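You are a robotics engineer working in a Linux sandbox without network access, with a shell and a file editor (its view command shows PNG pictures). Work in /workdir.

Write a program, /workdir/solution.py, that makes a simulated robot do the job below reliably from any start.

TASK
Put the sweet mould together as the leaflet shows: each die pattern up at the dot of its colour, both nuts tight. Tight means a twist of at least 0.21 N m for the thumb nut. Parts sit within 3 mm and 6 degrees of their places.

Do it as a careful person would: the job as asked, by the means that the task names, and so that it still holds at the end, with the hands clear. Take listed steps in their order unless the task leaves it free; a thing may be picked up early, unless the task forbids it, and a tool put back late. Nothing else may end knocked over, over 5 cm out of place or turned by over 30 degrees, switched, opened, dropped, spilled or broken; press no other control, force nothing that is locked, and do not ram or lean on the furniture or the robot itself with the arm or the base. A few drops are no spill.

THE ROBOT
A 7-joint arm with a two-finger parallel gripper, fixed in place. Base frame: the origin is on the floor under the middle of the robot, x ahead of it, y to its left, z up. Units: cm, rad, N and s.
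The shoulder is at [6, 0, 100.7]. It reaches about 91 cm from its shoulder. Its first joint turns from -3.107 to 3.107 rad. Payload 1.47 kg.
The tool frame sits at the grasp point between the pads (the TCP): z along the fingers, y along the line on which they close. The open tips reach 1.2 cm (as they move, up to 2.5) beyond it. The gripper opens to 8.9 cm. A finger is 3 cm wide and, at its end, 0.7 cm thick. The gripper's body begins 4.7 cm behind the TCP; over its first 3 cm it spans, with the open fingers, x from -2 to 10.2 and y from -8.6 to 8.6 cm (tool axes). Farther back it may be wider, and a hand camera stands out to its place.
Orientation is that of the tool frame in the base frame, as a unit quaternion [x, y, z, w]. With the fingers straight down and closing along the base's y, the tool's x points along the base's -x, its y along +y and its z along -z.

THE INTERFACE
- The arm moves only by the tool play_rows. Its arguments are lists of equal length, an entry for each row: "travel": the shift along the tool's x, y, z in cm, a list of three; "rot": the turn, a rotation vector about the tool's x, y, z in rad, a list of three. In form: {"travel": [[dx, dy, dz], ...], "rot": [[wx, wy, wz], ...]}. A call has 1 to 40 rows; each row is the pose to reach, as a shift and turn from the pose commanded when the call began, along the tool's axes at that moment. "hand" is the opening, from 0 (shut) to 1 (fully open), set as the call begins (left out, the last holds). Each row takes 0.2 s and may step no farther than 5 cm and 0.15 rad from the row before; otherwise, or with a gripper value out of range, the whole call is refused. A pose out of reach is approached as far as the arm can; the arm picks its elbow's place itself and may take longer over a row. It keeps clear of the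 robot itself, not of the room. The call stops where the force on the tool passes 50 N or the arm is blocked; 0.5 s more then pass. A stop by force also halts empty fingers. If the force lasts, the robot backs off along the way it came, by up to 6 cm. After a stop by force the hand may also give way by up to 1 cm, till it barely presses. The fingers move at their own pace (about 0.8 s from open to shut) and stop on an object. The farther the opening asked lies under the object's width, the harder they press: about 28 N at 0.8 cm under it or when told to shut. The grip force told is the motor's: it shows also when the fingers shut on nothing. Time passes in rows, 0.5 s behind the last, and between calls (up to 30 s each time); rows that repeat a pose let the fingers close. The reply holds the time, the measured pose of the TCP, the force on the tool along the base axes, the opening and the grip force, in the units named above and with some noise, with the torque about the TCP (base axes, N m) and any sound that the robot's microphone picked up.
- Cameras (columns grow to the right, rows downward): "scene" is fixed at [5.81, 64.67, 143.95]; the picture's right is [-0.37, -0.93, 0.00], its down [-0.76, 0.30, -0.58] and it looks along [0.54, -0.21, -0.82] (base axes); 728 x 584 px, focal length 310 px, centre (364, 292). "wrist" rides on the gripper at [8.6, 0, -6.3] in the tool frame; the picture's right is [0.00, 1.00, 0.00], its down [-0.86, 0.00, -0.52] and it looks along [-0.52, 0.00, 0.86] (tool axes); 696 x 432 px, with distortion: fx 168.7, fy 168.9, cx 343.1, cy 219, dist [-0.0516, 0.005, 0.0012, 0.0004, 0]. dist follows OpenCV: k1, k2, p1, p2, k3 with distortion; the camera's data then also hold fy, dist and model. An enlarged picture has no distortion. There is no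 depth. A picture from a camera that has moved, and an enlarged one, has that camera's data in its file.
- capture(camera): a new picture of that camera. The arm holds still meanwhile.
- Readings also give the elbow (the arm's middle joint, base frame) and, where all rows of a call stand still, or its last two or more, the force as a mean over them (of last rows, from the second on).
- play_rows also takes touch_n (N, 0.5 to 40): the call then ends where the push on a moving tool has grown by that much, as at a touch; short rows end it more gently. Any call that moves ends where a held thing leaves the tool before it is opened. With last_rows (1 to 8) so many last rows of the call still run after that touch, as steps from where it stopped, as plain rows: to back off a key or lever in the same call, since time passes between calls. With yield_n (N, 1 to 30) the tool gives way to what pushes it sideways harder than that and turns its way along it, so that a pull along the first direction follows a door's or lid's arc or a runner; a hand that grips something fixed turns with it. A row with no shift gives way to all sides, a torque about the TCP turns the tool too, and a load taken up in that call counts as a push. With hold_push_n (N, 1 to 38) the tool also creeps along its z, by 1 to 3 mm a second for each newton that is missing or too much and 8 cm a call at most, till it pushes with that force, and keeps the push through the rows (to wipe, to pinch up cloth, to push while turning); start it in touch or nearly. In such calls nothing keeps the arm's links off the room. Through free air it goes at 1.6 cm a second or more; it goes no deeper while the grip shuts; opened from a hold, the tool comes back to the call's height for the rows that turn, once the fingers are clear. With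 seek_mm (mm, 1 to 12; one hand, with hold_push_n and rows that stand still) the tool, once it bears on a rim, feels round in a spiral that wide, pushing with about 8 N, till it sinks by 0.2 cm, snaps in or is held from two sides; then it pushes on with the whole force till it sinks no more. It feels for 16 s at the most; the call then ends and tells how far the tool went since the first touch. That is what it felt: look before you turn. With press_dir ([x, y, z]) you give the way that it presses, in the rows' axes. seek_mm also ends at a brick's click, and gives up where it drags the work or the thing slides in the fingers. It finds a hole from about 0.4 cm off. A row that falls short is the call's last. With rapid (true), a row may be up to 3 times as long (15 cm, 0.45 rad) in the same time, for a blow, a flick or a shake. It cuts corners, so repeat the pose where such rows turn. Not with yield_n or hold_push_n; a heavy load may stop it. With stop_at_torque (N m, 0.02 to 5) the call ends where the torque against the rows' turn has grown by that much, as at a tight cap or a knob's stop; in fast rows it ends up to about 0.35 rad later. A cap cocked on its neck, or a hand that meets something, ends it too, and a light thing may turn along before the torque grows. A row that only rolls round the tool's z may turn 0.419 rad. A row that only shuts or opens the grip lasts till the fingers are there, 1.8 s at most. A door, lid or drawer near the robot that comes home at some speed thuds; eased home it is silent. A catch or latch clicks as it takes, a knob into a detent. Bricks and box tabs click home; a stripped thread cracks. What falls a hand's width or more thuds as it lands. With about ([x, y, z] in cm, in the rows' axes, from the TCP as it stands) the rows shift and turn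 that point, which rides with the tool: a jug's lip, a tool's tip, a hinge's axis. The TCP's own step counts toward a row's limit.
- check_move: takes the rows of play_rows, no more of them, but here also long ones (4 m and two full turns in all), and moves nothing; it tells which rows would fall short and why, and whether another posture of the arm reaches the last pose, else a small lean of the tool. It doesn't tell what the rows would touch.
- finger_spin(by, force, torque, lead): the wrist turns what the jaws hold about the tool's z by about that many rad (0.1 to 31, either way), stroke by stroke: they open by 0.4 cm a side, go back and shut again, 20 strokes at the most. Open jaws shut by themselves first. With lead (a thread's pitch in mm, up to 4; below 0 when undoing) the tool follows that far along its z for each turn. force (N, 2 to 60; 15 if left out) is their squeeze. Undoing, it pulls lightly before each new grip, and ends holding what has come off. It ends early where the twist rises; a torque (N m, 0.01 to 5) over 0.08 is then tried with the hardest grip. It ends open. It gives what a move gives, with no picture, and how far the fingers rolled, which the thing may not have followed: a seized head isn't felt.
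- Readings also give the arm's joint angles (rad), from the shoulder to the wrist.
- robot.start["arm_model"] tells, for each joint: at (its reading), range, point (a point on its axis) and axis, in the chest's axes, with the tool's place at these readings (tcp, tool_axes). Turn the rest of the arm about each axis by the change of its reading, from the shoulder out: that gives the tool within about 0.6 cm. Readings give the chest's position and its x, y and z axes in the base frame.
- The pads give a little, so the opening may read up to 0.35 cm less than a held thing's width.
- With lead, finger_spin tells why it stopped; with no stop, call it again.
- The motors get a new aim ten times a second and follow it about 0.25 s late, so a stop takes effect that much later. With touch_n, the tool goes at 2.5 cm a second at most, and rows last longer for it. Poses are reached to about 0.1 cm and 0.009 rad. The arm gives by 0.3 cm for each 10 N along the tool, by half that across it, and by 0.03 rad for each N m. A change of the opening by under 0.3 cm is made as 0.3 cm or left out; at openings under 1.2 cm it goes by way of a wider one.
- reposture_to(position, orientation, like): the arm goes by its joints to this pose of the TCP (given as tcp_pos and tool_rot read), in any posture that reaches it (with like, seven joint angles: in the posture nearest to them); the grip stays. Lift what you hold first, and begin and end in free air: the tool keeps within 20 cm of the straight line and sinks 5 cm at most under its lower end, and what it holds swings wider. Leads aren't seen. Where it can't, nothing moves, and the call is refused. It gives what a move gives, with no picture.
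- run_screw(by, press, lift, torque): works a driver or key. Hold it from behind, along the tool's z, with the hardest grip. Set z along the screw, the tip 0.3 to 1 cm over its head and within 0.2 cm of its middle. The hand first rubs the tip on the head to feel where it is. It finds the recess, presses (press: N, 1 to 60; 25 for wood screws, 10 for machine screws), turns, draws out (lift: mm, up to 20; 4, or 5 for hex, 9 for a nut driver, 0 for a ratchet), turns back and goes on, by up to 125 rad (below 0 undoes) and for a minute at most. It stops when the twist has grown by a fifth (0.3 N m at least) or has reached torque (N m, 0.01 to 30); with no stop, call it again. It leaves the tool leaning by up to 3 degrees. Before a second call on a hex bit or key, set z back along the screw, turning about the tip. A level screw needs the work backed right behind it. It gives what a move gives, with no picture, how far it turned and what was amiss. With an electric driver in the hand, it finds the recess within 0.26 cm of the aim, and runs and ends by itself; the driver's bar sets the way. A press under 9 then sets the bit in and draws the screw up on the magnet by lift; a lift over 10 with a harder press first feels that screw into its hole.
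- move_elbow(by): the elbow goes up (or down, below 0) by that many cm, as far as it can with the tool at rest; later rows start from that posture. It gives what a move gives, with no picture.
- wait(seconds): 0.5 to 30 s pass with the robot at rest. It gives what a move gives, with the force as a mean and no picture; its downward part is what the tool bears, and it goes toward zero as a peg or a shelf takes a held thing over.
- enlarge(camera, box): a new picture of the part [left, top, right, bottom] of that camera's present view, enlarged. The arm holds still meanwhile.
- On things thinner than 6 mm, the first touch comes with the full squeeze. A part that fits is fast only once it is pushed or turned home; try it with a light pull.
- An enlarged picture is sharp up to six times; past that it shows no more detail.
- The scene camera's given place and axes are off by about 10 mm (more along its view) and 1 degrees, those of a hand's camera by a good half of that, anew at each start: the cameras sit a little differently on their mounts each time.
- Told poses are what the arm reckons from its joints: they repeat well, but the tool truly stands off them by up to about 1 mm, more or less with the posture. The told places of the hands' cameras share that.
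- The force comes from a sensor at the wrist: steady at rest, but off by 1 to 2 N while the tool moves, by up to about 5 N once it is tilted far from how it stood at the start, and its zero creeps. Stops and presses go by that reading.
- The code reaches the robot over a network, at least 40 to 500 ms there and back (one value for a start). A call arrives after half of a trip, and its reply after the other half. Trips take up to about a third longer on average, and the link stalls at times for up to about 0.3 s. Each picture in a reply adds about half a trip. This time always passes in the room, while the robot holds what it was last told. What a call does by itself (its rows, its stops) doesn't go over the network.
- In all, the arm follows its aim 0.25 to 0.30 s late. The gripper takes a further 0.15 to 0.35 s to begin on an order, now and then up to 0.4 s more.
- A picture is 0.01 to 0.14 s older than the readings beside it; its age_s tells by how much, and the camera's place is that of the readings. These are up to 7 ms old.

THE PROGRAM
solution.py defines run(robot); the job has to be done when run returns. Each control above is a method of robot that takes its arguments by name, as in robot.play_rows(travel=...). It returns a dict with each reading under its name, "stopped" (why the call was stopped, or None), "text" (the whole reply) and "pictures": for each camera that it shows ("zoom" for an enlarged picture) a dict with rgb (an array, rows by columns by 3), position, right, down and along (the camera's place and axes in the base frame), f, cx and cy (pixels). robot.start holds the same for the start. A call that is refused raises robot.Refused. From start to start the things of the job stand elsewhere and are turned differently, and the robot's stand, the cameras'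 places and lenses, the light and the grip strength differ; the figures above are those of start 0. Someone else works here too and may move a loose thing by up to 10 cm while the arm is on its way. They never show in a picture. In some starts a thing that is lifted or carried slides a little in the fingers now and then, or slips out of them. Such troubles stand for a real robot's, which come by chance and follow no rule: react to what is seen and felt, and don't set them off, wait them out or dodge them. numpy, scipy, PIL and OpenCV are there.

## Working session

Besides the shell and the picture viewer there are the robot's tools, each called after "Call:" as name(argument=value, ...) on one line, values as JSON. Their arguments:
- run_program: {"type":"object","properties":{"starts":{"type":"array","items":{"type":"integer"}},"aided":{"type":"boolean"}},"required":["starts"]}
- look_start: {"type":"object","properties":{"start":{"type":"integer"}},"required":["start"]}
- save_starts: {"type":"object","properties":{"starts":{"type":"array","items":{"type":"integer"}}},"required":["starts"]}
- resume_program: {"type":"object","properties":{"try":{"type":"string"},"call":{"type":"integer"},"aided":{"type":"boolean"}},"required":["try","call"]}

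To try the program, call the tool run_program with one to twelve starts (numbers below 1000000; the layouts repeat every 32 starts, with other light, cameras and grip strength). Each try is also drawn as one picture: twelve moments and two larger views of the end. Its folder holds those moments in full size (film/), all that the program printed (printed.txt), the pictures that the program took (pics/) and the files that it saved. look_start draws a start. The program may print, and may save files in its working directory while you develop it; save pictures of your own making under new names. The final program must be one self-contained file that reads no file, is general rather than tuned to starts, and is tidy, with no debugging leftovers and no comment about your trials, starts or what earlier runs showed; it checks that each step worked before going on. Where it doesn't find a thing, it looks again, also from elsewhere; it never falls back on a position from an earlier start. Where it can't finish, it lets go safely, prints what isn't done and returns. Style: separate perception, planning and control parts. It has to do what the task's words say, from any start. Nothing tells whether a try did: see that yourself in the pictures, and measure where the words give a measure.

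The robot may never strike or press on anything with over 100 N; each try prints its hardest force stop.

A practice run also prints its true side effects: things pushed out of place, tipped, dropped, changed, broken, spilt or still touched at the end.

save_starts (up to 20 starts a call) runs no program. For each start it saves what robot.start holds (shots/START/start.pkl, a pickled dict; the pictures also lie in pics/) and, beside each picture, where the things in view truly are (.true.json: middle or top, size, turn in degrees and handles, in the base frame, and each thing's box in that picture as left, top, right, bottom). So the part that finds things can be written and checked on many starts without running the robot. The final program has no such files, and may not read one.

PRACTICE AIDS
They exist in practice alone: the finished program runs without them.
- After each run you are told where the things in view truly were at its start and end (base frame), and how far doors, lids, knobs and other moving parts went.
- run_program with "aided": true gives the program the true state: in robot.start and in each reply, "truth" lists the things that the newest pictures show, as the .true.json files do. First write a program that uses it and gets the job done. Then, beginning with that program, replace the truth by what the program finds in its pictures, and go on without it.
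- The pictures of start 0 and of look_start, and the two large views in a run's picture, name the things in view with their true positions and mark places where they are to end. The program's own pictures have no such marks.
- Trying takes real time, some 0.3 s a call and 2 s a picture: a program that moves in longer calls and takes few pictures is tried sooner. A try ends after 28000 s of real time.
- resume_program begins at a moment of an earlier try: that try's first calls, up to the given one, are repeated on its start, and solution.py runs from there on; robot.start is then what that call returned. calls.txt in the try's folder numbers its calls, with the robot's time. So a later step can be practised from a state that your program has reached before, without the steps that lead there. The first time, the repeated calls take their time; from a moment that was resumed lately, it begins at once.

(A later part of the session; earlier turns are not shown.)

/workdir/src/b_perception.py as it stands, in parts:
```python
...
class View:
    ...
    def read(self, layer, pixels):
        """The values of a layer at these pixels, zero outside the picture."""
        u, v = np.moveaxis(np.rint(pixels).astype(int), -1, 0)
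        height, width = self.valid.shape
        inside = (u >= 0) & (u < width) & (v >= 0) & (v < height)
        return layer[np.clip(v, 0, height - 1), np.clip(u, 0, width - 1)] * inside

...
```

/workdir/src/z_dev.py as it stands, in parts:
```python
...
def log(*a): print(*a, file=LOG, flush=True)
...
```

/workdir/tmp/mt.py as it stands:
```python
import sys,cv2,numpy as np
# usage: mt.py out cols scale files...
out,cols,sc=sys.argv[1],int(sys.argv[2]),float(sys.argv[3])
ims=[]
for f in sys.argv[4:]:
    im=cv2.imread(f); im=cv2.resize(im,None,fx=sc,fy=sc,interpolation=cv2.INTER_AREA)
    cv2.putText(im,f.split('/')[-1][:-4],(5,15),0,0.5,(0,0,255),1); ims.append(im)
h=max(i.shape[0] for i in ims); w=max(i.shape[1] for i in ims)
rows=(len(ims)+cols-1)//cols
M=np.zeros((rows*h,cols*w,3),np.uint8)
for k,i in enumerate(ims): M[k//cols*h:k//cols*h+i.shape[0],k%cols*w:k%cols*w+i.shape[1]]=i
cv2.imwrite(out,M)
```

```bash
cd /workdir; cat src/e_job.py src/z_dev.py
```

```text
# =============================================================================
# The job
# =============================================================================

KIT = [(DIE, colour) for colour in HUES] + [(PLATE, None)] + 2 * [(NUT, None)] + 3 * [(PUSHER, None)]
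NAMES = {DIE: "die", PLATE: "plate", NUT: "thumb nut", PUSHER: "pusher"}
ATTEMPTS = 6
THREAD_PITCH, THREAD_LENGTH = 0.125, 0.75
TIGHT = 0.21                    # N m


class Mover:
    """Takes the hand from place to place along planned routes."""

    def __init__(self, arm, planner):
        self.arm, self.planner = arm, planner

    def route_to(self, goal, opening, load=None):
        by_joint = -self.arm.reading["joint angles"][6]
        twist = by_joint + wrap(self.planner.twist(self.arm.aim) - by_joint)
        return self.planner.route(self.arm.aim, twist, goal, max(opening, self.arm.width), load)

    def go_over(self, goal, opening):
        """Brings the empty hand to the goal, or as close above it as is safe without looking."""
        route = self.route_to(goal, opening)
        if route[0].p[2] > self.arm.aim.p[2] + 0.5:
            self.arm.follow(route[:1], 2.5)
        self.arm.follow(route[1:], opening=opening)

    def carry_over(self, goal, load):
        route = self.route_to(goal, 0, load)
        self.arm.follow(route[:1], 1.0)
        self.arm.follow(route[1:], 1.6)


class Scout:
    """Looks round, and keeps what is known of the world up to date."""

    def __init__(self, world, planner, mover, camera):
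        self.world, self.planner, self.mover, self.camera = world, planner, mover, camera
        self.decoys = []

    def look_down(self, azimuth):
        self.mover.go_over(self.planner.station(azimuth), 0)
        return self.camera.tiles()

    def top_view(self, tiles, table_z):
        return overhead(tiles, table_z, tiles[0].camera.p + 6 * unit((tiles[0].camera.p - self.planner.shoulder) * (1, 1, 0)), 56)

    def find_base(self):
        world, ahead = self.world, self.planner.azimuth(self.mover.arm.pose.p)
        for azimuth in np.clip(ahead + np.array([0, 0.6, -0.6, -1.2, 1.2, 1.8, -1.8]), -2.3, 2.3):
            tiles = self.look_down(azimuth)
            for table_z in world.table_z + np.array([0, -2, 2, -4, 4, -6.5, 6]):
                if base := find_block(BASE, self.top_view(tiles, table_z), table_z):
                    world.base, world.table_z = base, base.pose.p[2]
                    return
        raise Mishap("the mould's base is nowhere to be seen")

    def measure_base(self):
        """Finds the leaflet, then the base exactly and the camera's mount with it; gives the dots' colours."""
        world, base = self.world, self.world.base
        for offset in (0, 0.3, -0.3):
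            tiles = self.look_down(self.planner.azimuth(base.middle) + offset)
            top = self.top_view(tiles, world.table_z)
            locate(base, top, [], 1.5)
            world.leaflet = find_leaflet(top, base, [base])
            if world.leaflet:
                break
        views = [self.camera.look_at(base.skin, 2.5)]
        across = wrap(base.pose.yaw - self.planner.azimuth(base.middle), np.pi)
        side = across if abs(across) > 1 else np.copysign(np.pi / 2, across)
        near, far = sorted(base.pose.apply([(x, 0, BASE.height) for x in STUDS]), key=lambda stud: side * self.planner.azimuth(stud))
        for target, twist, tilt in ((base.middle, side, -0.35), (near, side, 0), (base.middle, 0, 0),
                                    (far, -side, 0), (base.middle, -side, -0.35)):
            self.mover.go_over(self.planner.viewpoint(target, twist, tilt, 14), 0)
            views.append(self.camera.look_at(base.skin, 2.5))
        if not calibrate(base, views, []):
            raise Mishap("the base can't be measured")
        self.camera.adopt(views[0].mount)
        world.table_z = base.pose.p[2]
        world.footholds += list(base.pose.apply(box_corners(BASE.box)[0, ::2]))
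        if world.leaflet:
            for tile in tiles:
                tile.mount = self.camera.mount
            world.leaflet.pose.p[2] = world.table_z
            fit(world.leaflet, tiles, ON_TABLE, [base], (0.7, 0.4, 0.2))
        return dot_colours(base, views)

    def still_needed(self):
        needed = list(KIT)
        for part in self.world.fitted:
            needed.remove((part.shape, part.colour))
        return needed

    def survey(self):
        """Finds the loose parts anew, from as many places as that takes."""
        world, found = self.world, []
        world.loose = []
        fixed = world.things()
        for count, offset in enumerate((0.3, -0.3, 0, -0.75, 0.75)):
            top = self.top_view(self.look_down(self.planner.azimuth(world.base.middle) + offset), world.table_z)
            plate = (PLATE, None) in self.still_needed() and find_block(PLATE, top, world.table_z, fixed)
            plates = [plate] if plate else []
            found += plates + find_round_parts(top, world.table_z, fixed + plates)
            needed, world.loose = self.still_needed(), []
            for part in sorted(found, key=lambda part: -part.score):
                if ((part.shape, part.colour) in needed and not overlaps(part, world.loose)
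                        and abs(world.base.pose.undo(part.middle)[0]) < 55):
                    needed.remove((part.shape, part.colour))
                    world.loose.append(part)
            if count and not needed:
                break
        world.footholds += [part.pose.p for part in world.loose]

    def refresh(self):
        """Checks from above that the loose parts are where they were, and surveys again if not."""
        world = self.world
        if len(world.loose) == len(self.still_needed()):
            self.mover.go_over(self.planner.station(self.planner.azimuth(world.base.middle)), 0)
            view = self.camera.look_at(np.vstack([part.skin for part in world.loose]), 2.0)
            if all(locate(part.at(part.pose), view, world.things(but=part), 0.4)
                   for part in world.loose if share_in_sight(part, view, world.things(but=part)) > 0.6):
                return
        self.survey()

    def finds(self, part, reach):
        """Takes a close look at a loose part, and corrects its pose."""
        view = self.camera.look_at(part.skin, reach + 0.6)
        return locate(part, view, self.world.things(but=part), reach)

    def measure(self, part):
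        """Where a close look shows a part that should be at its pose; None if it doesn't show."""
        view, seen = self.camera.look_at(part.skin, 1.0), part.at(part.pose)
        others = self.world.things(but=part)
        snap(seen, view, np.outer(np.arange(-0.8, 0.81, 0.1), UP), others)
        fit(seen, [view], np.diag([0.01, 0.01, 1, 0, 0, 0.01]), others)
        return seen if is_there(seen, view, others) else None

    def sees_seated(self, part):
        seen = self.measure(part)
        return seen and np.linalg.norm(seen.middle - part.middle) < 0.25


class Fitter:
    """Picks parts up, sets them into their places and screws the nuts down."""

    def __init__(self, robot):
        self.arm, self.world = Arm(robot), World()
        shoulder = np.add(robot.start["chest position"], robot.start["arm_model"]["point"][1])
        self.camera, self.planner = Camera(robot, self.arm), Planner(self.world, shoulder)
        self.mover = Mover(self.arm, self.planner)
        self.scout = Scout(self.world, self.planner, self.mover, self.camera)
        self.hold = self.held = self.in_hand = None

    def descend_to(self, tool):
        self.arm.settle(tool.moved((self.arm.aim.p[2] - tool.p[2]) * UP))
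        if self.arm.feel_down(self.arm.pose.p[2] - tool.p[2], 4, 0.5):
            raise Mishap("the fingers met something on their way down")

    def pick(self, part, transfer):
        arm, hold, planned = self.arm, transfer.hold, part.middle
        self.mover.go_over(part.pose * transfer.grasp, hold.opening)
        for clearance in (lift_needed(part.pose * transfer.grasp, grown(hold.boxes, 3, 0.7), part.skin), 0):
            if not self.scout.finds(part, 1.2) or np.linalg.norm(part.middle - planned) > 0.7:
                raise Mishap("it isn't where it was")
            self.descend_to((part.pose * transfer.grasp).moved(clearance * UP))
        arm.set_opening(0)
        planned = part.middle
        if (abs(arm.width - hold.width) > 0.5 or not self.scout.finds(part, 0.5)
                or np.linalg.norm(part.middle - planned) > 0.45):
            arm.set_opening(hold.opening)
            raise Mishap("the fingers didn't get hold of it")
        self.hold, self.held, self.in_hand = hold, part, arm.pose.inverse() * part.pose

    def check_grip(self):
        if abs(self.arm.width - self.hold.width) > 0.5:
            self.held = None
            raise Mishap("it isn't in the fingers")
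        self.held.pose = self.arm.pose * self.in_hand

    def line_up(self, goal):
        """Brings the held part straight over the goal, by looking at it."""
        arm, part = self.arm, self.held
        entry = max(0, lift_needed(goal, part.shape.box, self.world.skin(but=part)))
        for _ in range(4):
            view = self.camera.look_at(np.vstack([part.skin, part.at(goal).skin]), 1.5)
            self.check_grip()
            if not locate_in_hand(part, view, self.world.things(but=part)):
                raise Mishap("it can't be made out in the fingers")
            self.in_hand = arm.pose.inverse() * part.pose
            level = np.cross(part.pose.R[:, 2], UP) * (part.pose.lean > 0.02)
            spin = wrap(goal.yaw - part.pose.yaw) * (part.shape is PLATE)
            shift = goal.p + (entry + 0.4) * UP - part.pose.p
            if np.linalg.norm(shift * (1, 1, 0.25)) < 0.06 and abs(spin) < 0.006 and not level.any():
                return
            arm.settle(part.pose.moved(shift, level + spin * UP) * self.in_hand.inverse())
            self.check_grip()

    def set_down(self, goal):
        """Lowers the held part till it bears, and lets go if it is then at the goal."""
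        arm, part = self.arm, self.held
        for miss in (0, 0, 0.13, -0.13, 0.26, -0.26):
            self.line_up(goal.moved(miss * arm.pose.R[:, 0] * (1, 1, 0)))
            hover = part.pose.p[2]
            for force in (4, 9):
                arm.feel_down(part.pose.p[2] - goal.p[2] + 0.3, force, 0.12)
                self.check_grip()
                if part.pose.p[2] - goal.p[2] < 0.15:
                    arm.set_opening(self.hold.opening)
                    part.pose, self.held = goal, None
                    return
                if hover - part.pose.p[2] < 0.6:
                    break
            arm.rise(hover - part.pose.p[2])
        raise Mishap("it doesn't go into its place")

    def transport(self, part, transfer):
        self.pick(part, transfer)
        self.mover.carry_over(transfer.goal * transfer.grasp, part)
        self.check_grip()
        self.set_down(transfer.goal)

    def let_go(self):
        """Frees the hand after a mishap: a held part is set down on the table first."""
        arm, part = self.arm, self.held
        if part and abs(arm.width - self.hold.width) < 0.5:
            part.pose = arm.pose * self.in_hand
            spot = next(self.planner.free_spots(part), None)
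            if spot:
                self.mover.carry_over(spot * self.in_hand.inverse(), part)
            arm.feel_down((arm.pose * self.in_hand).p[2] - self.world.table_z + 0.5, 5, 0.25)
            arm.set_opening(self.hold.opening)
        self.held = None

    def install(self, wanted):
        """Brings a part to the pose of wanted, trying again after any mishap."""
        world = self.world
        for _ in range(ATTEMPTS):
            try:
                self.scout.refresh()
                parts = [part for part in world.loose if (part.shape, part.colour) == (wanted.shape, wanted.colour)]
                if not parts:
                    raise Mishap("it can't be found")
                parts.sort(key=lambda part: np.linalg.norm(part.middle - wanted.middle))
                part, transfer = next(((part, transfer) for part in parts
                                       if (transfer := self.planner.transfer(part, wanted.pose))), (parts[0], None))
                if not transfer:
                    transfer = self.planner.relocation(part)
                    if not transfer:
                        raise Mishap("the hand can't get at it")
                    self.transport(part, transfer)
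                    continue
                self.transport(part, transfer)
                self.arm.rise(3.5)
                if not self.scout.sees_seated(part):
                    raise Mishap("it doesn't sit in its place")
                world.loose.remove(part)
                world.fitted.append(part)
                return part
            except Mishap as mishap:
                print(f"{NAMES[wanted.shape]}: {mishap}")
                self.let_go()
                world.loose = [part for part in world.loose if part.shape is not wanted.shape]
        raise Mishap(f"the {NAMES[wanted.shape]} couldn't be fitted")

    def grip_nut(self, nut, hold, twist):
        """Grips the nut in line with its stud; gives the torque reading of the free hand."""
        self.arm.roll(self.planner.twist(self.arm.aim) - twist, 0.4)
        self.arm.settle(self.planner.on_nut(nut, hold, twist))
        zero = self.arm.torque(3)
        self.arm.set_opening(0)
        if abs(self.arm.width - hold.width) > 0.4:
            self.arm.set_opening(hold.opening)
            raise Mishap("the nut isn't between the fingers")
        return zero

    def run_down(self, nut, hold, seat, high, low):
        """Turns the nut, stroke by stroke, till it resists."""
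        arm = self.arm
        for _ in range(int(60 / (high - low))):
            self.grip_nut(nut, hold, high)
            sink = min(THREAD_PITCH * (high - low) / (2 * np.pi), nut.pose.p[2] - seat.p[2])
            stop = arm.roll(high - low, 0.3, sink, stop_at_torque=0.12)
            nut.pose = nut.pose.moved(-sink * (high - self.planner.twist(arm.pose)) / (high - low) * UP)
            arm.set_opening(hold.opening)
            if stop:
                return

    def tighten(self, nut, hold, high):
        """Turns the nut on in small steps; gives the twist that it took."""
        zero, twists = self.grip_nut(nut, hold, high), [0, 0]
        while len(twists) < 32 and np.mean(twists[-2:]) < 1.35 * TIGHT:
            self.arm.roll(0.035, 0.1)
            twists.append(self.arm.torque() - zero)
        self.arm.set_opening(hold.opening)
        print("twists", np.round(twists[2:], 2))
        return np.convolve(twists, (0.5, 0.5), "valid").max()

    def screw_down(self, nut):
        """Screws a nut that sits on its stud down onto the plate, till it is tight."""
        hold, seat = holds_for(NUT)[1], nut.pose.moved(-THREAD_LENGTH * UP)
        high, low = self.planner.stroke_range(nut, hold)
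        for _ in range(3):
            start = self.planner.on_nut(nut, hold, high)
            self.mover.go_over(start, hold.opening)
            self.descend_to(start)
            self.run_down(nut, hold, seat, high, low)
            twist = self.tighten(nut, hold, high)
            self.arm.rise(3.5)
            seen = self.scout.measure(nut)
            if seen:
                nut.pose = seat.moved(max(0, seen.pose.p[2] - seat.p[2]) * UP)
                if nut.pose.p[2] - seat.p[2] < 0.15 and twist > 1.1 * TIGHT:
                    return
        raise Mishap("a thumb nut doesn't get tight")


def run(robot):
    fitter = Fitter(robot)
    world = fitter.world
    try:
        fitter.scout.find_base()
        colours = fitter.scout.measure_base()

        def place(x, z):
            return world.base.pose * Pose((x, 0, z))

        floor = BASE.height - POCKET_DEPTH
        for x, colour in zip(POCKETS, colours):
            fitter.install(Thing(DIE, place(x, floor), colour))
        fitter.install(Thing(PLATE, place(0, BASE.height)))
        for x in STUDS:
            fitter.screw_down(fitter.install(Thing(NUT, place(x, BASE.height + PLATE.height + THREAD_LENGTH))))
        for x in POCKETS:
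            fitter.install(Thing(PUSHER, place(x, floor + DIE.height)))
        print("done")
    except Mishap as mishap:
        print("not done:", mishap)
    fitter.mover.go_over(fitter.planner.station(fitter.planner.azimuth(fitter.arm.pose.p)), 0)


# ---- dev only ----
import inspect, time, pickle, traceback
np.set_printoptions(precision=3, suppress=True, linewidth=200)
LOG = open('log.txt', 'w')
def log(*a): print(*a, file=LOG, flush=True)
ALLN = {**NAMES, BASE: 'base', LEAFLET: 'leaflet'}
DBG = dict(n=0, truth=None, arm=None, views=[])
def callers(): return [f.function for f in inspect.stack(0)[2:8]]
def overlay(view, things, others=()):
    im = np.clip(view.image[:, :, ::-1] * 1.2, 0, 255).astype(np.uint8)
    for t in things:
        for u in view.project(visible_edges(t, view, others)[0]):
            if np.abs(u).max() < 5000: cv2.circle(im, (int(round(u[0] * 8)), int(round(u[1] * 8))), 8, (255, 0, 0), -1, cv2.LINE_AA, 3)
    return im
def truth_of(thing):
    T = [t for t in DBG['truth'] or [] if ALLN[thing.shape].split()[-1] in t['name']]
    if not T: return ''
    t = min(T, key=lambda t: np.linalg.norm(thing.middle - t['centre']))
    return 'truth-err %s tilt %s' % (np.round(thing.middle - t['centre'], 2), t['tilt'])
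_is_there = is_there
def is_there(thing, view, others=()):
    ok = _is_there(thing, view, others); c = callers()
    if not any(x.startswith('find_') for x in c):
        tag = [x for x in c if x[0] != '<' and x not in ('locate', 'locate_in_hand', 'wrapped')][0]
        if tag != 'refresh' or not ok:
            DBG['n'] += 1; name = 'd%03d_%s_%s.jpg' % (DBG['n'], tag, ALLN[thing.shape].split()[-1])
            cv2.imwrite(name, overlay(view, [thing], others))
            log('  see', name, 'OK' if ok else 'NO', '%.2f' % thing.score, thing.middle, 'lean %.3f' % thing.pose.lean, truth_of(thing))
    return ok
_play = Arm.play
def play(self, poses, opening=None, **options):
    stop = _play(self, poses, opening, **options); r = self.reading
    snd = [l for l in r['text'].split('\n') if 'sound' in l or 'hear' in l]
    if stop or options or snd or opening is not None and len(poses) == 1:
        log('  play', [x for x in callers() if x != 'wrapped'][:2], 't', r['t'], self.pose.p, 'F', r['ft_force'], 'Tz', r['wrist_torque'][2], 'w', r['width'], 'g', r['finger_force'], 'q7', r['joint angles'][6], (stop or '')[:70], snd)
    return stop
Arm.play = play
def traced(cls, name, after=None):
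    f = getattr(cls, name)
    def wrapped(self, *a, **k):
        t0 = time.process_time(); log(name, 't', DBG['arm'].reading['t'], *[ALLN[x.shape] + str(x.middle) for x in a if isinstance(x, Thing)])
        try: r = f(self, *a, **k)
        except Mishap as e: log(name, 'MISHAP', e); raise
        if after: log(' ', name, 'cpu %.1f' % (time.process_time() - t0), after(self, r, *a))
        return r
    setattr(cls, name, wrapped)
traced(Scout, 'find_base', lambda s, r: (s.world.base.pose.p, s.world.base.score))
traced(Scout, 'measure_base', lambda s, r: (r, s.world.base.pose.p, s.world.base.pose.yaw, s.camera.mount.p, Rotation.from_matrix(s.camera.mount.R).as_rotvec(), s.camera.on_tool.p, s.world.leaflet and (s.world.leaflet.pose.p, s.world.leaflet.score)))
traced(Scout, 'survey', lambda s, r: ' '.join('%s%s:%.2f' % (p.colour or ALLN[p.shape], np.round(p.middle[:2], 1), p.score) for p in s.world.loose))
traced(Planner, 'transfer', lambda s, r, part, *a: r and 'w %.1f open %.1f twists %.2f %.2f reach %.1f' % (r.hold.width, r.hold.opening, s.twist(part.pose * r.grasp), s.twist(r.goal * r.grasp), s.reach_left(part.pose * r.grasp)))
traced(Planner, 'stroke_range', lambda s, r, *a: r)
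traced(Fitter, 'pick', lambda s, r, *a: s.in_hand.p)
traced(Fitter, 'line_up', lambda s, r, goal: (s.in_hand.p, s.held.pose.p - goal.p))
_settle = Arm.settle
def settle(self, target):
    errs = []; f = Arm.follow
    def g(s, *a, **k): f(s, *a, **k); errs.append('%.2f' % np.linalg.norm((s.pose.p - target.p)[:2]))
    Arm.follow = g
    try: _settle(self, target)
    finally: Arm.follow = f
    log('  settle', *errs)
Arm.settle = settle
_lih = locate_in_hand
def locate_in_hand(part, view, others):
    tool = view.tool; before = tool.inverse() * part.pose; ok = _lih(part, view, others); after = tool.inverse() * part.pose
    log('  inhand change', after.p - before.p, Rotation.from_matrix(after.R @ before.R.T).as_rotvec())
    return ok
traced(Fitter, 'set_down'); traced(Fitter, 'install'); traced(Fitter, 'screw_down'); traced(Fitter, 'let_go')
_init = Arm.__init__
def init(self, robot): _init(self, robot); DBG['arm'] = self
Arm.__init__ = init
class Spy:
    def __init__(s, r): s.r = r
    def __getattr__(s, k):
        a = getattr(s.r, k)
        if k != 'enlarge': return a
        def f(**kw):
            r = a(**kw); DBG['truth'] = r.get('truth'); return r
        return f
_run = run
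def run(robot):
    try: _run(Spy(robot))
    except Exception: log(traceback.format_exc()); raise
    log('end t', DBG['arm'].reading['t'], 'cpu', time.process_time())
```

```bash
cd /workdir; ls runs/015_start3 | head -20; grep -n "MISHAP" runs/015_start3/log.txt; n=$(grep -n "doesn't go" runs/015_start3/log.txt | head -1 | cut -d: -f1); sed -n "$((n-70)),$((n+12))p" runs/015_start3/log.txt | cut -c1-200
```

```text
calls.txt
d001_measure_base_base.jpg
d002_calibrate_base.jpg
d003_calibrate_base.jpg
d004_calibrate_base.jpg
d005_calibrate_base.jpg
d006_calibrate_base.jpg
d007_calibrate_base.jpg
d008_finds_die.jpg
d009_finds_die.jpg
d010_finds_die.jpg
d011_line_up_die.jpg
d012_line_up_die.jpg
d013_line_up_die.jpg
d014_measure_die.jpg
d015_finds_die.jpg
d016_finds_die.jpg
d017_finds_die.jpg
d018_line_up_die.jpg
d019_line_up_die.jpg
166:set_down MISHAP it doesn't go into its place
  play ['set_opening', 'set_down'] t 169.2 [16.681 66.878 77.853] F [0.1, -0.2, 0.2] Tz 0.02 w 4.97 g 0.0 q7 -0.461  []
transfer t 174.1 die[16.607 67.32  75.38 ]
  transfer cpu 0.4 w 3.6 open 5.0 twists -1.94 -1.85 reach 4.3
pick t 174.1 die[16.607 67.32  75.38 ]
  see d028_finds_die.jpg OK 0.90 [16.575 67.286 75.38 ] lean 0.000 truth-err [ 0.17 -0.01 -0.02] tilt 0
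  settle 0.05 0.05 0.05 0.06 0.05 0.07
  play ['feel_down', 'descend_to'] t 188.0 [16.56  67.212 79.854] F [0.2, -0.2, 0.2] Tz 0.0 w 4.97 g 0.0 q7 2.115  []
  see d029_finds_die.jpg OK 0.86 [16.548 67.335 75.38 ] lean 0.000 truth-err [ 0.15  0.04 -0.02] tilt 0
  settle 0.06 0.06 0.04 0.04 0.04 0.07
  play ['feel_down', 'descend_to'] t 195.8 [16.507 67.289 77.856] F [0.0, -0.1, 0.1] Tz 0.01 w 4.97 g 0.0 q7 2.119  []
  play ['set_opening', 'pick'] t 197.6 [16.517 67.289 77.906] F [0.1, -0.2, 0.6] Tz 0.0 w 3.6 g 27.8 q7 2.119  []
  see d030_finds_die.jpg OK 0.80 [16.484 67.202 75.38 ] lean 0.000 truth-err [ 0.08  0.   -0.02] tilt 0
  pick cpu 0.4 [0.018 0.063 3.876]
set_down t 204.9
line_up t 204.9
  see d031_line_up_die.jpg OK 0.81 [32.099 47.415 81.15 ] lean 0.012 truth-err [ 0.1   0.01 -0.05] tilt 0
  inhand change [ 0.004  0.02  -0.011] [ 0.003  0.002 -0.   ]
  settle 0.08 0.08 0.04 0.05 0.07 0.04
  see d032_line_up_die.jpg OK 0.85 [32.208 47.566 78.619] lean 0.011 truth-err [ 0.11 -0.03  0.02] tilt 0
  inhand change [ 0.001 -0.034  0.02 ] [ 0.002  0.001 -0.   ]
  settle 0.06 0.06 0.05 0.09 0.09 0.06
  see d033_line_up_die.jpg OK 0.85 [32.108 47.606 78.549] lean 0.012 truth-err [ 0.11  0.01 -0.05] tilt 0
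  inhand change [ 0.    -0.002  0.   ] [ 0.001  0.    -0.   ]
  line_up cpu 0.3 (array([0.024, 0.047, 3.885]), array([-0.021,  0.044,  1.568]))
  play ['feel_down', 'set_down'] t 220.0 [32.167 47.605 80.424] F [-0.2, -0.6, 0.2] Tz -0.01 w 3.6 g 27.9 q7 2.028 stopped in row 8: the force on the tool changed by as much as was aske []
  play ['feel_down', 'set_down'] t 221.7 [32.137 47.585 80.394] F [-0.4, -0.7, 0.3] Tz -0.01 w 3.6 g 28.3 q7 2.026 stopped in row 6: the force on the tool changed by as much as was aske []
line_up t 222.5
  see d034_line_up_die.jpg OK 0.89 [32.099 47.557 78.55 ] lean 0.012 truth-err [ 0.1  -0.04 -0.05] tilt 0
  inhand change [ 0.    -0.002 -0.001] [ 0.  0. -0.]
  line_up cpu 0.1 (array([0.024, 0.045, 3.883]), array([-0.029, -0.004,  1.57 ]))
  play ['feel_down', 'set_down'] t 224.9 [32.187 47.595 80.434] F [-0.3, -0.7, 0.2] Tz 0.0 w 3.6 g 27.7 q7 2.026 stopped in row 8: the force on the tool changed by as much as was aske []
line_up t 225.7
  see d035_line_up_die.jpg OK 0.85 [32.118 47.567 78.561] lean 0.012 truth-err [ 0.12 -0.03 -0.04] tilt 0
  inhand change [-0.     0.002 -0.001] [-0. -0.  0.]
  settle 0.03
  see d036_line_up_die.jpg OK 0.88 [32.19  47.437 78.53 ] lean 0.012 truth-err [ 0.09 -0.06 -0.07] tilt 0
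  inhand change [ 0.001 -0.001  0.001] [ 0.  0. -0.]
  line_up cpu 0.2 (array([0.024, 0.045, 3.884]), array([-0.032, -0.034,  1.549]))
  play ['feel_down', 'set_down'] t 229.5 [32.147 47.555 80.404] F [-0.7, -0.4, 0.4] Tz 0.0 w 3.6 g 28.1 q7 2.023 stopped in row 9: the force on the tool changed by as much as was aske []
  play ['feel_down', 'set_down'] t 231.2 [32.157 47.555 80.404] F [-2.1, -0.7, 1.0] Tz -0.01 w 3.6 g 28.6 q7 2.021 stopped in row 6: the force on the tool changed by as much as was aske []
line_up t 232.0
  see d037_line_up_die.jpg OK 0.86 [32.219 47.454 78.517] lean 0.013 truth-err [ 0.12 -0.05  0.02] tilt 0
  inhand change [-0.002  0.038 -0.017] [-0.002 -0.001  0.   ]
  settle 0.07 0.08 0.04 0.08 0.05 0.04
  see d038_line_up_die.jpg OK 0.88 [32.019 47.627 78.569] lean 0.012 truth-err [ 0.12  0.03 -0.03] tilt 0
  inhand change [ 0.003 -0.036  0.018] [ 0.002  0.001 -0.   ]
  line_up cpu 0.2 (array([0.025, 0.046, 3.885]), array([-0.017, -0.028,  1.589]))
  play ['feel_down', 'set_down'] t 240.6 [32.077 47.675 80.504] F [-0.1, -0.8, 0.3] Tz 0.0 w 3.6 g 28.0 q7 2.025 stopped in row 8: the force on the tool changed by as much as was aske []
line_up t 241.4
  see d039_line_up_die.jpg OK 0.88 [32.049 47.617 78.53 ] lean 0.012 truth-err [0.05 0.02 0.03] tilt 0
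  inhand change [-0.001  0.    -0.001] [ 0. -0. -0.]
  settle 0.06 0.06 0.06 0.06 0.05 0.06
  see d040_line_up_die.jpg OK 0.88 [32.332 47.46  78.543] lean 0.012 truth-err [ 0.13 -0.04 -0.06] tilt 0
  inhand change [-0.    -0.005 -0.003] [ 0. -0. -0.]
  settle 0.08 0.08 0.09 0.08 0.08 0.10
  see d041_line_up_die.jpg OK 0.85 [32.371 47.319 78.57 ] lean 0.012 truth-err [ 0.07  0.02 -0.03] tilt 0
  inhand change [-0.     0.002  0.003] [-0.001 -0.     0.   ]
  settle 0.10 0.08 0.10 0.08 0.04 0.03
  see d042_line_up_die.jpg OK 0.85 [32.311 47.358 78.526] lean 0.012 truth-err [ 0.11 -0.04  0.03] tilt 0
  inhand change [0.001 0.    0.004] [ 0.  0. -0.]
  line_up cpu 0.4 (array([0.025, 0.044, 3.888]), array([-0.003, -0.023,  1.545]))
  play ['feel_down', 'set_down'] t 262.7 [32.217 47.495 80.534] F [-1.6, 0.0, 0.9] Tz -0.01 w 3.6 g 28.6 q7 2.016 stopped in row 8: the force on the tool changed by as much as was aske []
line_up t 263.5
  see d043_line_up_die.jpg OK 0.88 [32.382 47.37  78.57 ] lean 0.012 truth-err [ 0.08 -0.03 -0.03] tilt 0
  inhand change [-0.     0.014 -0.005] [-0. -0.  0.]
  settle 0.19 0.02
  see d044_line_up_die.jpg OK 0.87 [31.924 47.711 78.591] lean 0.012 truth-err [ 0.12  0.01 -0.01] tilt 0
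  inhand change [ 0.    -0.004 -0.001] [ 0.  0. -0.]
  line_up cpu 0.2 (array([0.025, 0.054, 3.883]), array([-0.02 , -0.035,  1.61 ]))
  play ['feel_down', 'set_down'] t 268.1 [32.027 47.715 80.524] F [0.2, -1.1, 0.2] Tz 0.0 w 3.6 g 27.2 q7 2.025 stopped in row 8: the force on the tool changed by as much as was aske []
set_down MISHAP it doesn't go into its place
let_go t 268.9
  play ['feel_down', 'let_go'] t 276.7 [40.377 36.435 77.844] F [0.2, -0.4, 0.7] Tz 0.0 w 3.6 g 27.8 q7 1.731 stopped in row 8: the force on the tool changed by as much as was aske []
  play ['set_opening', 'let_go'] t 277.9 [40.377 36.435 77.834] F [0.3, -0.5, 0.3] Tz 0.01 w 4.97 g 0.0 q7 1.731  []
survey t 277.9
  survey cpu 6.8 yellow[40.6 36.4]:0.95 plate[16.4 41.1]:0.94 thumb nut[31.1 30.3]:0.90 thumb nut[34.1 24.5]:0.89 pusher[46.9 45.6]:0.80 pusher[35.4 59.1]:0.79 pusher[45.8 28.8]:0.75
transfer t 290.3 die[40.57  36.417 75.38 ]
  transfer cpu 0.3 w 3.6 open 5.0 twists 1.28 1.29 reach 22.2
pick t 290.3 die[40.57  36.417 75.38 ]
  see d045_finds_die.jpg OK 0.91 [40.451 36.448 75.38 ] lean 0.000 truth-err [ 0.15  0.05 -0.02] tilt 0
  settle 0.10 0.01
  play ['feel_down', 'descend_to'] t 302.4 [40.378 36.463 79.953] F [0.1, -0.4, 0.2] Tz 0.01 w 5.04 g 0.1 q7 -1.361  []
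  see d046_finds_die.jpg OK 0.80 [40.457 36.451 75.38 ] lean 0.000 truth-err [ 0.16  0.05 -0.02] tilt 0
```

```bash
cd /workdir; n=$(grep -n "doesn't go" runs/015_start4/log.txt | head -1 | cut -d: -f1); sed -n "$((n-52)),$((n+3))p" runs/015_start4/log.txt | grep -v -E "settle|inhand" | cut -c1-150; grep -n "measure_base cpu" runs/015_start[34]/log.txt | cut -c1-300; for d in runs/015_start*; do echo $d $(grep -c "'feel_down', 'set_down'" $d/log.txt) $(grep -c "^set_down t" $d/log.txt); done
```

```text
  see d076_line_up_pusher.jpg OK 0.40 [27.832 58.776 82.983] lean 0.013 truth-err [ 0.83 -0.52  0.18] tilt 10
  line_up cpu 0.5 (array([-0.885,  0.158,  5.776]), array([ 0.057, -0.018,  1.823]))
  play ['feel_down', 'set_down'] t 981.3 [26.726 59.547 85.909] F [2.1, -0.2, 1.4] Tz 0.0 w 2.32 g 27.7 q7 -0.532 stopped in row 4: the force on the t
line_up t 983.0
  see d077_line_up_pusher.jpg OK 0.38 [27.853 58.681 82.92 ] lean 0.024 truth-err [ 0.95 -0.72  0.12] tilt 9
  see d078_line_up_pusher.jpg OK 0.37 [27.78  58.95  82.893] lean 0.008 truth-err [ 0.98 -0.65  0.09] tilt 10
  line_up cpu 0.2 (array([-1.028,  0.175,  5.914]), array([0.04 , 0.034, 1.734]))
  play ['feel_down', 'set_down'] t 986.1 [26.573 59.92  85.937] F [0.1, 0.3, 0.8] Tz 0.01 w 2.32 g 27.8 q7 -0.555 stopped in row 4: the force on the t
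line_up t 987.8
  see d079_line_up_pusher.jpg OK 0.35 [27.546 59.1   82.992] lean 0.020 truth-err [ 0.95 -0.7   0.19] tilt 10
  see d080_line_up_pusher.jpg OK 0.38 [28.016 58.65  82.874] lean 0.021 truth-err [ 1.02 -0.75  0.07] tilt 10
  see d081_line_up_pusher.jpg OK 0.41 [27.905 58.717 82.943] lean 0.010 truth-err [ 1.   -0.78  0.04] tilt 9
  line_up cpu 0.4 (array([-1.109,  0.077,  5.937]), array([ 0.003, -0.024,  1.783]))
  play ['feel_down', 'set_down'] t 1001.1 [26.612 59.729 85.91 ] F [0.0, 0.4, 0.4] Tz 0.01 w 2.32 g 28.5 q7 -0.545 stopped in row 5: the force on the 
line_up t 1001.9
  see d082_line_up_pusher.jpg OK 0.40 [27.794 58.745 82.984] lean 0.020 truth-err [ 0.99 -0.76  0.08] tilt 9
  see d083_line_up_pusher.jpg OK 0.40 [27.529 59.043 83.081] lean 0.018 truth-err [ 0.93 -0.76  0.18] tilt 9
  see d084_line_up_pusher.jpg OK 0.39 [27.629 59.029 82.986] lean 0.021 truth-err [ 0.93 -0.77  0.19] tilt 9
  see d085_line_up_pusher.jpg OK 0.40 [27.598 59.002 82.986] lean 0.005 truth-err [ 0.9  -0.8   0.19] tilt 10
  line_up cpu 0.5 (array([-1.021, -0.011,  5.834]), array([-0.037,  0.016,  1.827]))
  play ['feel_down', 'set_down'] t 1024.0 [26.425 59.999 85.962] F [0.0, 0.6, 0.8] Tz 0.01 w 2.32 g 28.2 q7 -0.534 stopped in row 4: the force on the 
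line_up t 1024.9
  see d086_line_up_pusher.jpg OK 0.45 [27.59  59.003 82.985] lean 0.005 truth-err [ 0.89 -0.8   0.19] tilt 10
  see d087_line_up_pusher.jpg OK 0.47 [28.088 58.536 82.806] lean 0.041 truth-err [ 0.99 -0.86  0.01] tilt 10
  see d088_line_up_pusher.jpg OK 0.44 [27.772 58.856 83.303] lean 0.018 truth-err [ 0.77 -0.74  0.3 ] tilt 8
  see d089_line_up_pusher.jpg OK 0.46 [28.05  58.543 82.966] lean 0.012 truth-err [ 0.75 -0.66  0.37] tilt 8
  line_up cpu 0.6 (array([-0.992, -0.024,  5.642]), array([ 0.054, -0.076,  1.817]))
  play ['feel_down', 'set_down'] t 1047.0 [27.071 59.385 85.737] F [0.2, 0.1, 0.3] Tz 0.02 w 2.32 g 28.2 q7 -0.541 stopped in row 4: the force on the 
set_down MISHAP it doesn't go into its place
let_go t 1047.9
  play ['feel_down', 'let_go'] t 1054.3 [19.161 51.745 80.117] F [-0.1, 0.5, 0.4] Tz 0.02 w 2.32 g 27.6 q7 -0.281 stopped in row 6: the force on the t
  play ['set_opening', 'let_go'] t 1055.8 [19.161 51.745 80.117] F [0.1, 0.6, 0.0] Tz 0.02 w 3.8 g 0.0 q7 -0.281  []
runs/015_start3/log.txt:11:  measure_base cpu 4.4 (('pink', 'green', 'yellow'), array([28.245, 51.446, 73.98 ]), np.float64(-0.7825548777021157), array([0.679, 0.196, 0.843]), array([ 0.01,  0.  , -0.01]), array([ 8.599,  0.013, -6.313]), (array([44.057, 60.028, 73.98 ]), 0.907071111841889))
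runs/015_start4/log.txt:11:  measure_base cpu 4.0 (('pink', 'green', 'yellow'), array([31.699, 54.921, 74.01 ]), np.float64(-0.7849825578145778), array([-0.041, -0.091, -0.033]), array([-0.005, -0.009, -0.015]), array([ 8.629, -0.003, -6.311]), (array([45.947, 63.881, 74.01 ]), 0.8796822390542792))
runs/015_start0 11 10
runs/015_start2 13 10
runs/015_start3 19 11
runs/015_start4 16 11
runs/015_start5 9 9
runs/015_start6 10 9
runs/015_start7 9 9
runs/015_start9 12 11
```

```bash
cd /workdir; grep -n -E " (21[7-9]|22[0-2])\.[0-9]" runs/015_start3/calls.txt | cut -c1-220 | head; head -3 runs/015_start3/calls.txt | cut -c1-200; ls runs/015_start3 | grep -v "^d[0-9]"
```

```text
173:173 217.6 s play_rows
174:174 217.7 s enlarge
175:175 220.0 s play_rows
176:176 221.7 s play_rows
177:177 222.5 s play_rows
178:178 222.6 s enlarge
1 4.7 s play_rows
2 4.7 s enlarge
3 5.0 s enlarge
calls.txt
film
film.png
log.txt
pics
printed.txt
solution.py
```

```bash
cd /workdir; n=$(grep -n "doesn't go" runs/015_start4/log.txt | head -1 | cut -d: -f1); sed -n "$((n-80)),$((n-50))p" runs/015_start4/log.txt | cut -c1-170; python3 tmp/mt.py tmp/m.jpg 3 0.6 runs/015_start4/d07[0-5]*.jpg
```

```text
  see d068_finds_pusher.jpg OK 0.63 [30.889 33.966 76.76 ] lean 0.000 truth-err [ 0.09 -0.03 -0.04] tilt 0
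  pick cpu 0.4 [-0.022  0.01   5.993]
set_down t 929.7
line_up t 929.7
  see d069_line_up_pusher.jpg OK 0.61 [27.759 58.786 85.611] lean 0.007 truth-err [ 0.06 -0.01  0.01] tilt 0
  inhand change [-0.013 -0.021 -0.012] [ 0.005 -0.003  0.   ]
  settle 0.04 0.04 0.04 0.04 0.12 0.03
  see d070_line_up_pusher.jpg OK 0.49 [28.365 58.362 83.461] lean 0.036 truth-err [ 0.66 -0.54  0.56] tilt 0
  inhand change [-0.59   0.025 -0.536] [0.    0.045 0.   ]
  settle 0.05 0.04 0.05 0.05 0.04 0.04
  see d071_line_up_pusher.jpg OK 0.57 [27.896 58.839 83.228] lean 0.007 truth-err [ 0.6  -0.46  0.63] tilt 4
  inhand change [ 0.057  0.005 -0.053] [ 0.     0.015 -0.   ]
  settle 0.09 0.07 0.07 0.07 0.08 0.07
  see d072_line_up_pusher.jpg OK 0.54 [28.065 58.645 83.024] lean 0.012 truth-err [ 0.77 -0.56  0.42] tilt 4
  inhand change [-0.186  0.013  0.166] [ 0.003  0.006 -0.   ]
  settle 0.22 0.15 0.12 0.08 0.05 0.03
  line_up cpu 0.6 (array([-0.753,  0.031,  5.557]), array([ 0.067, -0.008,  1.952]))
  play ['feel_down', 'set_down'] t 958.3 [27.008 59.56  85.894] F [0.0, 0.1, 0.3] Tz 0.02 w 2.32 g 28.2 q7 -0.555 stopped in row 4: the force on the tool changed by as mu
line_up t 959.2
  see d073_line_up_pusher.jpg OK 0.47 [27.879 58.85  83.144] lean 0.013 truth-err [ 0.68 -0.45  0.44] tilt 8
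  inhand change [0.03  0.085 0.011] [-0.001  0.008  0.   ]
  settle 0.10 0.11 0.08 0.08 0.08 0.02
  see d074_line_up_pusher.jpg OK 0.46 [28.012 58.647 82.91 ] lean 0.016 truth-err [ 0.91 -0.65  0.31] tilt 8
  inhand change [-0.141  0.023  0.171] [ 0.002  0.007 -0.   ]
  settle 0.19 0.19 0.10 0.05 0.04 0.02
  see d075_line_up_pusher.jpg OK 0.39 [27.846 58.78  83.027] lean 0.011 truth-err [ 0.85 -0.62  0.23] tilt 9
  inhand change [-0.025  0.009  0.012] [ 0.003 -0.006 -0.   ]
  settle 0.05 0.05 0.05 0.05 0.05 0.04
  see d076_line_up_pusher.jpg OK 0.40 [27.832 58.776 82.983] lean 0.013 truth-err [ 0.83 -0.52  0.18] tilt 10
  inhand change [0.005 0.01  0.025] [ 0.002  0.001 -0.   ]
  line_up cpu 0.5 (array([-0.885,  0.158,  5.776]), array([ 0.057, -0.018,  1.823]))
```

View /workdir/tmp/m.jpg

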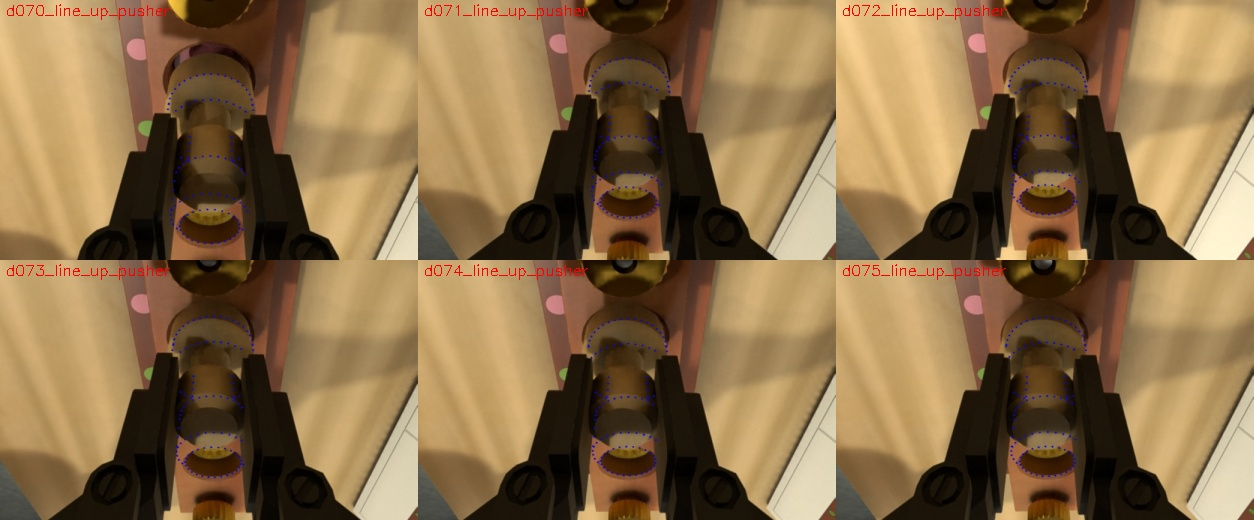

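```bash
cd /workdir; cat > tmp/slides.py <<'E'
import re,sys,glob,numpy as np
for f in sorted(glob.glob('runs/01[345]_start*/log.txt')):
    L=open(f).read().split('\n')
    for i,l in enumerate(L):
        if 'inhand change' in l:
            v=[float(x) for x in re.findall(r'-?\d+\.\d*',l)]
            if np.linalg.norm(v[:3])>0.12 or np.linalg.norm(v[3:])>0.02:
                print(f[5:15], L[i-1].strip()[4:34], L[i-1].split('truth-err')[-1], l.strip()[13:])
E
python3 tmp/slides.py
```

```text
014_start8 d010_line_up_die.jpg OK 0.71 [  [ 0.04  0.02 -0.01] tilt 0  [ 0.051 -0.02   0.259] [ 0.     0.004 -0.   ]
014_start8 d034_line_up_nut.jpg OK 0.76 [  [0.05 0.08 0.07] tilt 0  [ 0.123  0.011 -0.06 ] [ 0.002  0.01  -0.   ]
015_start4 d011_line_up_die.jpg OK 0.70 [  [0.1  0.02 0.01] tilt 0  [ 0.004 -0.036  0.201] [ 0.001  0.002 -0.   ]
015_start4 d028_line_up_die.jpg OK 0.61 [  [ 0.09 -0.07 -0.1 ] tilt 1  [-0.138  0.033  0.134] [-0.003 -0.061 -0.001]
015_start4 d029_line_up_die.jpg OK 0.76 [  [0.08 0.02 0.04] tilt 3  [ 0.156  0.004 -0.083] [-0.01   0.064 -0.003]
015_start4 d030_line_up_die.jpg OK 0.67 [  [ 0.03 -0.11 -0.15] tilt 0  [-0.069  0.004  0.166] [-0.002  0.069 -0.001]
015_start4 d035_line_up_die.jpg OK 0.75 [  [ 0.08  0.02 -0.01] tilt 0  [ 0.011 -0.016  0.316] [-0.001  0.005 -0.   ]
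015_start4 d051_line_up_nut.jpg OK 0.74 [  [-0.03  0.08  0.13] tilt 1  [ 0.038  0.01  -0.172] [ 0.001  0.029 -0.   ]
015_start4 d052_line_up_nut.jpg OK 0.82 [  [ 0.17 -0.05  0.01] tilt 0  [-0.252 -0.001  0.138] [-0.    -0.038  0.   ]
015_start4 d053_line_up_nut.jpg OK 0.77 [  [ 0.12 -0.07 -0.05] tilt 2  [ 0.047 -0.005  0.055] [ 0.002  0.037 -0.   ]
015_start4 d070_line_up_pusher.jpg OK 0.4  [ 0.66 -0.54  0.56] tilt 0  [-0.59   0.025 -0.536] [0.    0.045 0.   ]
015_start4 d072_line_up_pusher.jpg OK 0.5  [ 0.77 -0.56  0.42] tilt 4  [-0.186  0.013  0.166] [ 0.003  0.006 -0.   ]
015_start4 d074_line_up_pusher.jpg OK 0.4  [ 0.91 -0.65  0.31] tilt 8  [-0.141  0.023  0.171] [ 0.002  0.007 -0.   ]
015_start4 d077_line_up_pusher.jpg OK 0.3  [ 0.95 -0.72  0.12] tilt 9  [-0.125 -0.012  0.073] [-0.001  0.019  0.   ]
015_start4 d080_line_up_pusher.jpg OK 0.3  [ 1.02 -0.75  0.07] tilt 10  [-0.106 -0.075  0.117] [ 0.002 -0.025 -0.   ]
015_start4 d083_line_up_pusher.jpg OK 0.4  [ 0.93 -0.76  0.18] tilt 9  [ 0.101 -0.017 -0.123] [ 0.001  0.023 -0.   ]
015_start4 d087_line_up_pusher.jpg OK 0.4  [ 0.99 -0.86  0.01] tilt 10  [-0.194  0.002  0.184] [-0.001 -0.046  0.   ]
015_start4 d088_line_up_pusher.jpg OK 0.4  [ 0.77 -0.74  0.3 ] tilt 8  [ 0.248 -0.034 -0.355] [-0.001  0.019  0.   ]
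```

```bash
cd /workdir; cat > solution.py <<'E'
import numpy as np
def show(tag,r): print(tag, r['t'], r['tcp_pos'], r['ft_force'], r['wrist_torque'], r['width'], r['stopped'], '|', r['text'][:0])
def still(n): return dict(travel=[[0,0,0]]*n, rot=[[0,0,0]]*n)
def run(robot):
    show('start', robot.start)
    z0=robot.start['tcp_pos'][2]
    def down(d,step,**k):
        n=int(abs(d)/step)+1
        return robot.play_rows(travel=[[0,0,d*(i+1)/n] for i in range(n)], rot=[[0,0,0]]*n, **k)
    r=down(1.9,0.12,touch_n=4); show('touch',r)
    r=robot.play_rows(**still(20), hold_push_n=10, seek_mm=3); show('seek',r); print(r['text'])
    r=robot.play_rows(**still(3)); show('rest',r)
    r=down(r['tcp_pos'][2]-z0,0.12); show('up',r)
E
```

```text
(no output)
```

Call:
resume_program(try="015_start3", call=174, aided=true)

```text
start 3: the program ran to its end; ended at 227 s after 4 calls; force stops 0; side effects: sp yellow is still touched; picture: runs/016_start3/film.png
truly, at the start (base frame, cm): pink die middle [4.3, 61.2, 75.4], turned 90.0 degrees; green die middle [10.2, 57.4, 75.4], turned -159.0 degrees; yellow die middle [20.7, 73.9, 75.4], turned -4.0 degrees; mould plate middle [16.2, 41.2, 75.5], turned -43.0 degrees; wooden pusher middle [35.2, 58.9, 76.8], turned 28.0 degrees; wooden pusher middle [46.6, 45.5, 76.8], turned 118.0 degrees; wooden pusher middle [45.5, 28.6, 76.8], turned -130.0 degrees; thumb nut middle [30.8, 30.1, 74.9], turned 42.0 degrees; thumb nut middle [33.7, 24.4, 74.9], turned 161.0 degrees; mould leaflet middle [50.9, 66.1, 87.3], turned -49.0 degrees
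truly, at the end (base frame, cm): pink die middle [24.2, 55.3, 77.0], turned 60.0 degrees; green die middle [28.1, 51.4, 77.0], turned 171.0 degrees; yellow die middle [32.0, 47.6, 78.5], turned -19.0 degrees; mould plate middle [16.2, 41.2, 75.5], turned -43.0 degrees; wooden pusher middle [35.2, 58.9, 76.8], turned 28.0 degrees; wooden pusher middle [46.6, 45.5, 76.8], turned 118.0 degrees; wooden pusher middle [45.5, 28.6, 76.8], turned -130.0 degrees; thumb nut middle [30.8, 30.1, 74.9], turned 42.0 degrees; thumb nut middle [33.7, 24.4, 74.9], turned 161.0 degrees; mould leaflet middle [50.9, 66.1, 87.3], turned -49.0 degrees
start 217.7 [32.02, 47.65, 81.01] [0.1, -0.2, -0.2] [0.03, 0.01, 0.0] 3.6 None | 
touch 219.8 [32.02, 47.58, 80.42] [-0.2, -0.6, 0.2] [0.04, 0.01, -0.01] 3.6 stopped in row 8: the force on the tool changed by as much as was asked; the commanded pose now lies on the row's line, as far along as the tool got | 
seek 222.7 [32.02, 47.51, 79.47] [-0.3, -0.6, 1.3] [0.05, 0.0, 0.0] 3.6 stopped in row 12: it sank and bears again, or is held from two sides; the commanded pose is now the measured one | 
t: 222.7
tcp_pos: [32.02, 47.51, 79.47]
tool_rot: [0.924, -0.383, -0.002, 0.001]
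ft_force: [-0.3, -0.6, 1.3]
mean force: [-1.09, -1.66, 6.12]
wrist_torque: [0.05, 0.0, 0.0]
width: 3.6
finger_force: 28.1
joint angles: [0.712, 0.504, 0.384, 1.934, -0.262, 0.754, 2.035]
elbow: [18.6, 13.5, 124.0]
joints allow a turn about the tool's z of: [1.745, -5.585]
the tool went since the first touch: [-0.01, -0.09, -0.95]
chest position: [-0.01, -0.01, 100.7]
chest axes: [[1.0, 0.0, 0.0], [0.0, 1.0, 0.0], [0.0, 0.0, 1.0]]
stopped in row 12: it sank and bears again, or is held from two sides; the commanded pose is now the measured one
rest 223.8 [32.03, 47.56, 79.47] [0.2, -0.6, 0.5] [0.06, 0.02, 0.0] 3.6 None | 
up 227.1 [32.01, 47.59, 80.98] [0.0, -0.3, -0.2] [0.05, 0.01, 0.0] 3.6 None |
```

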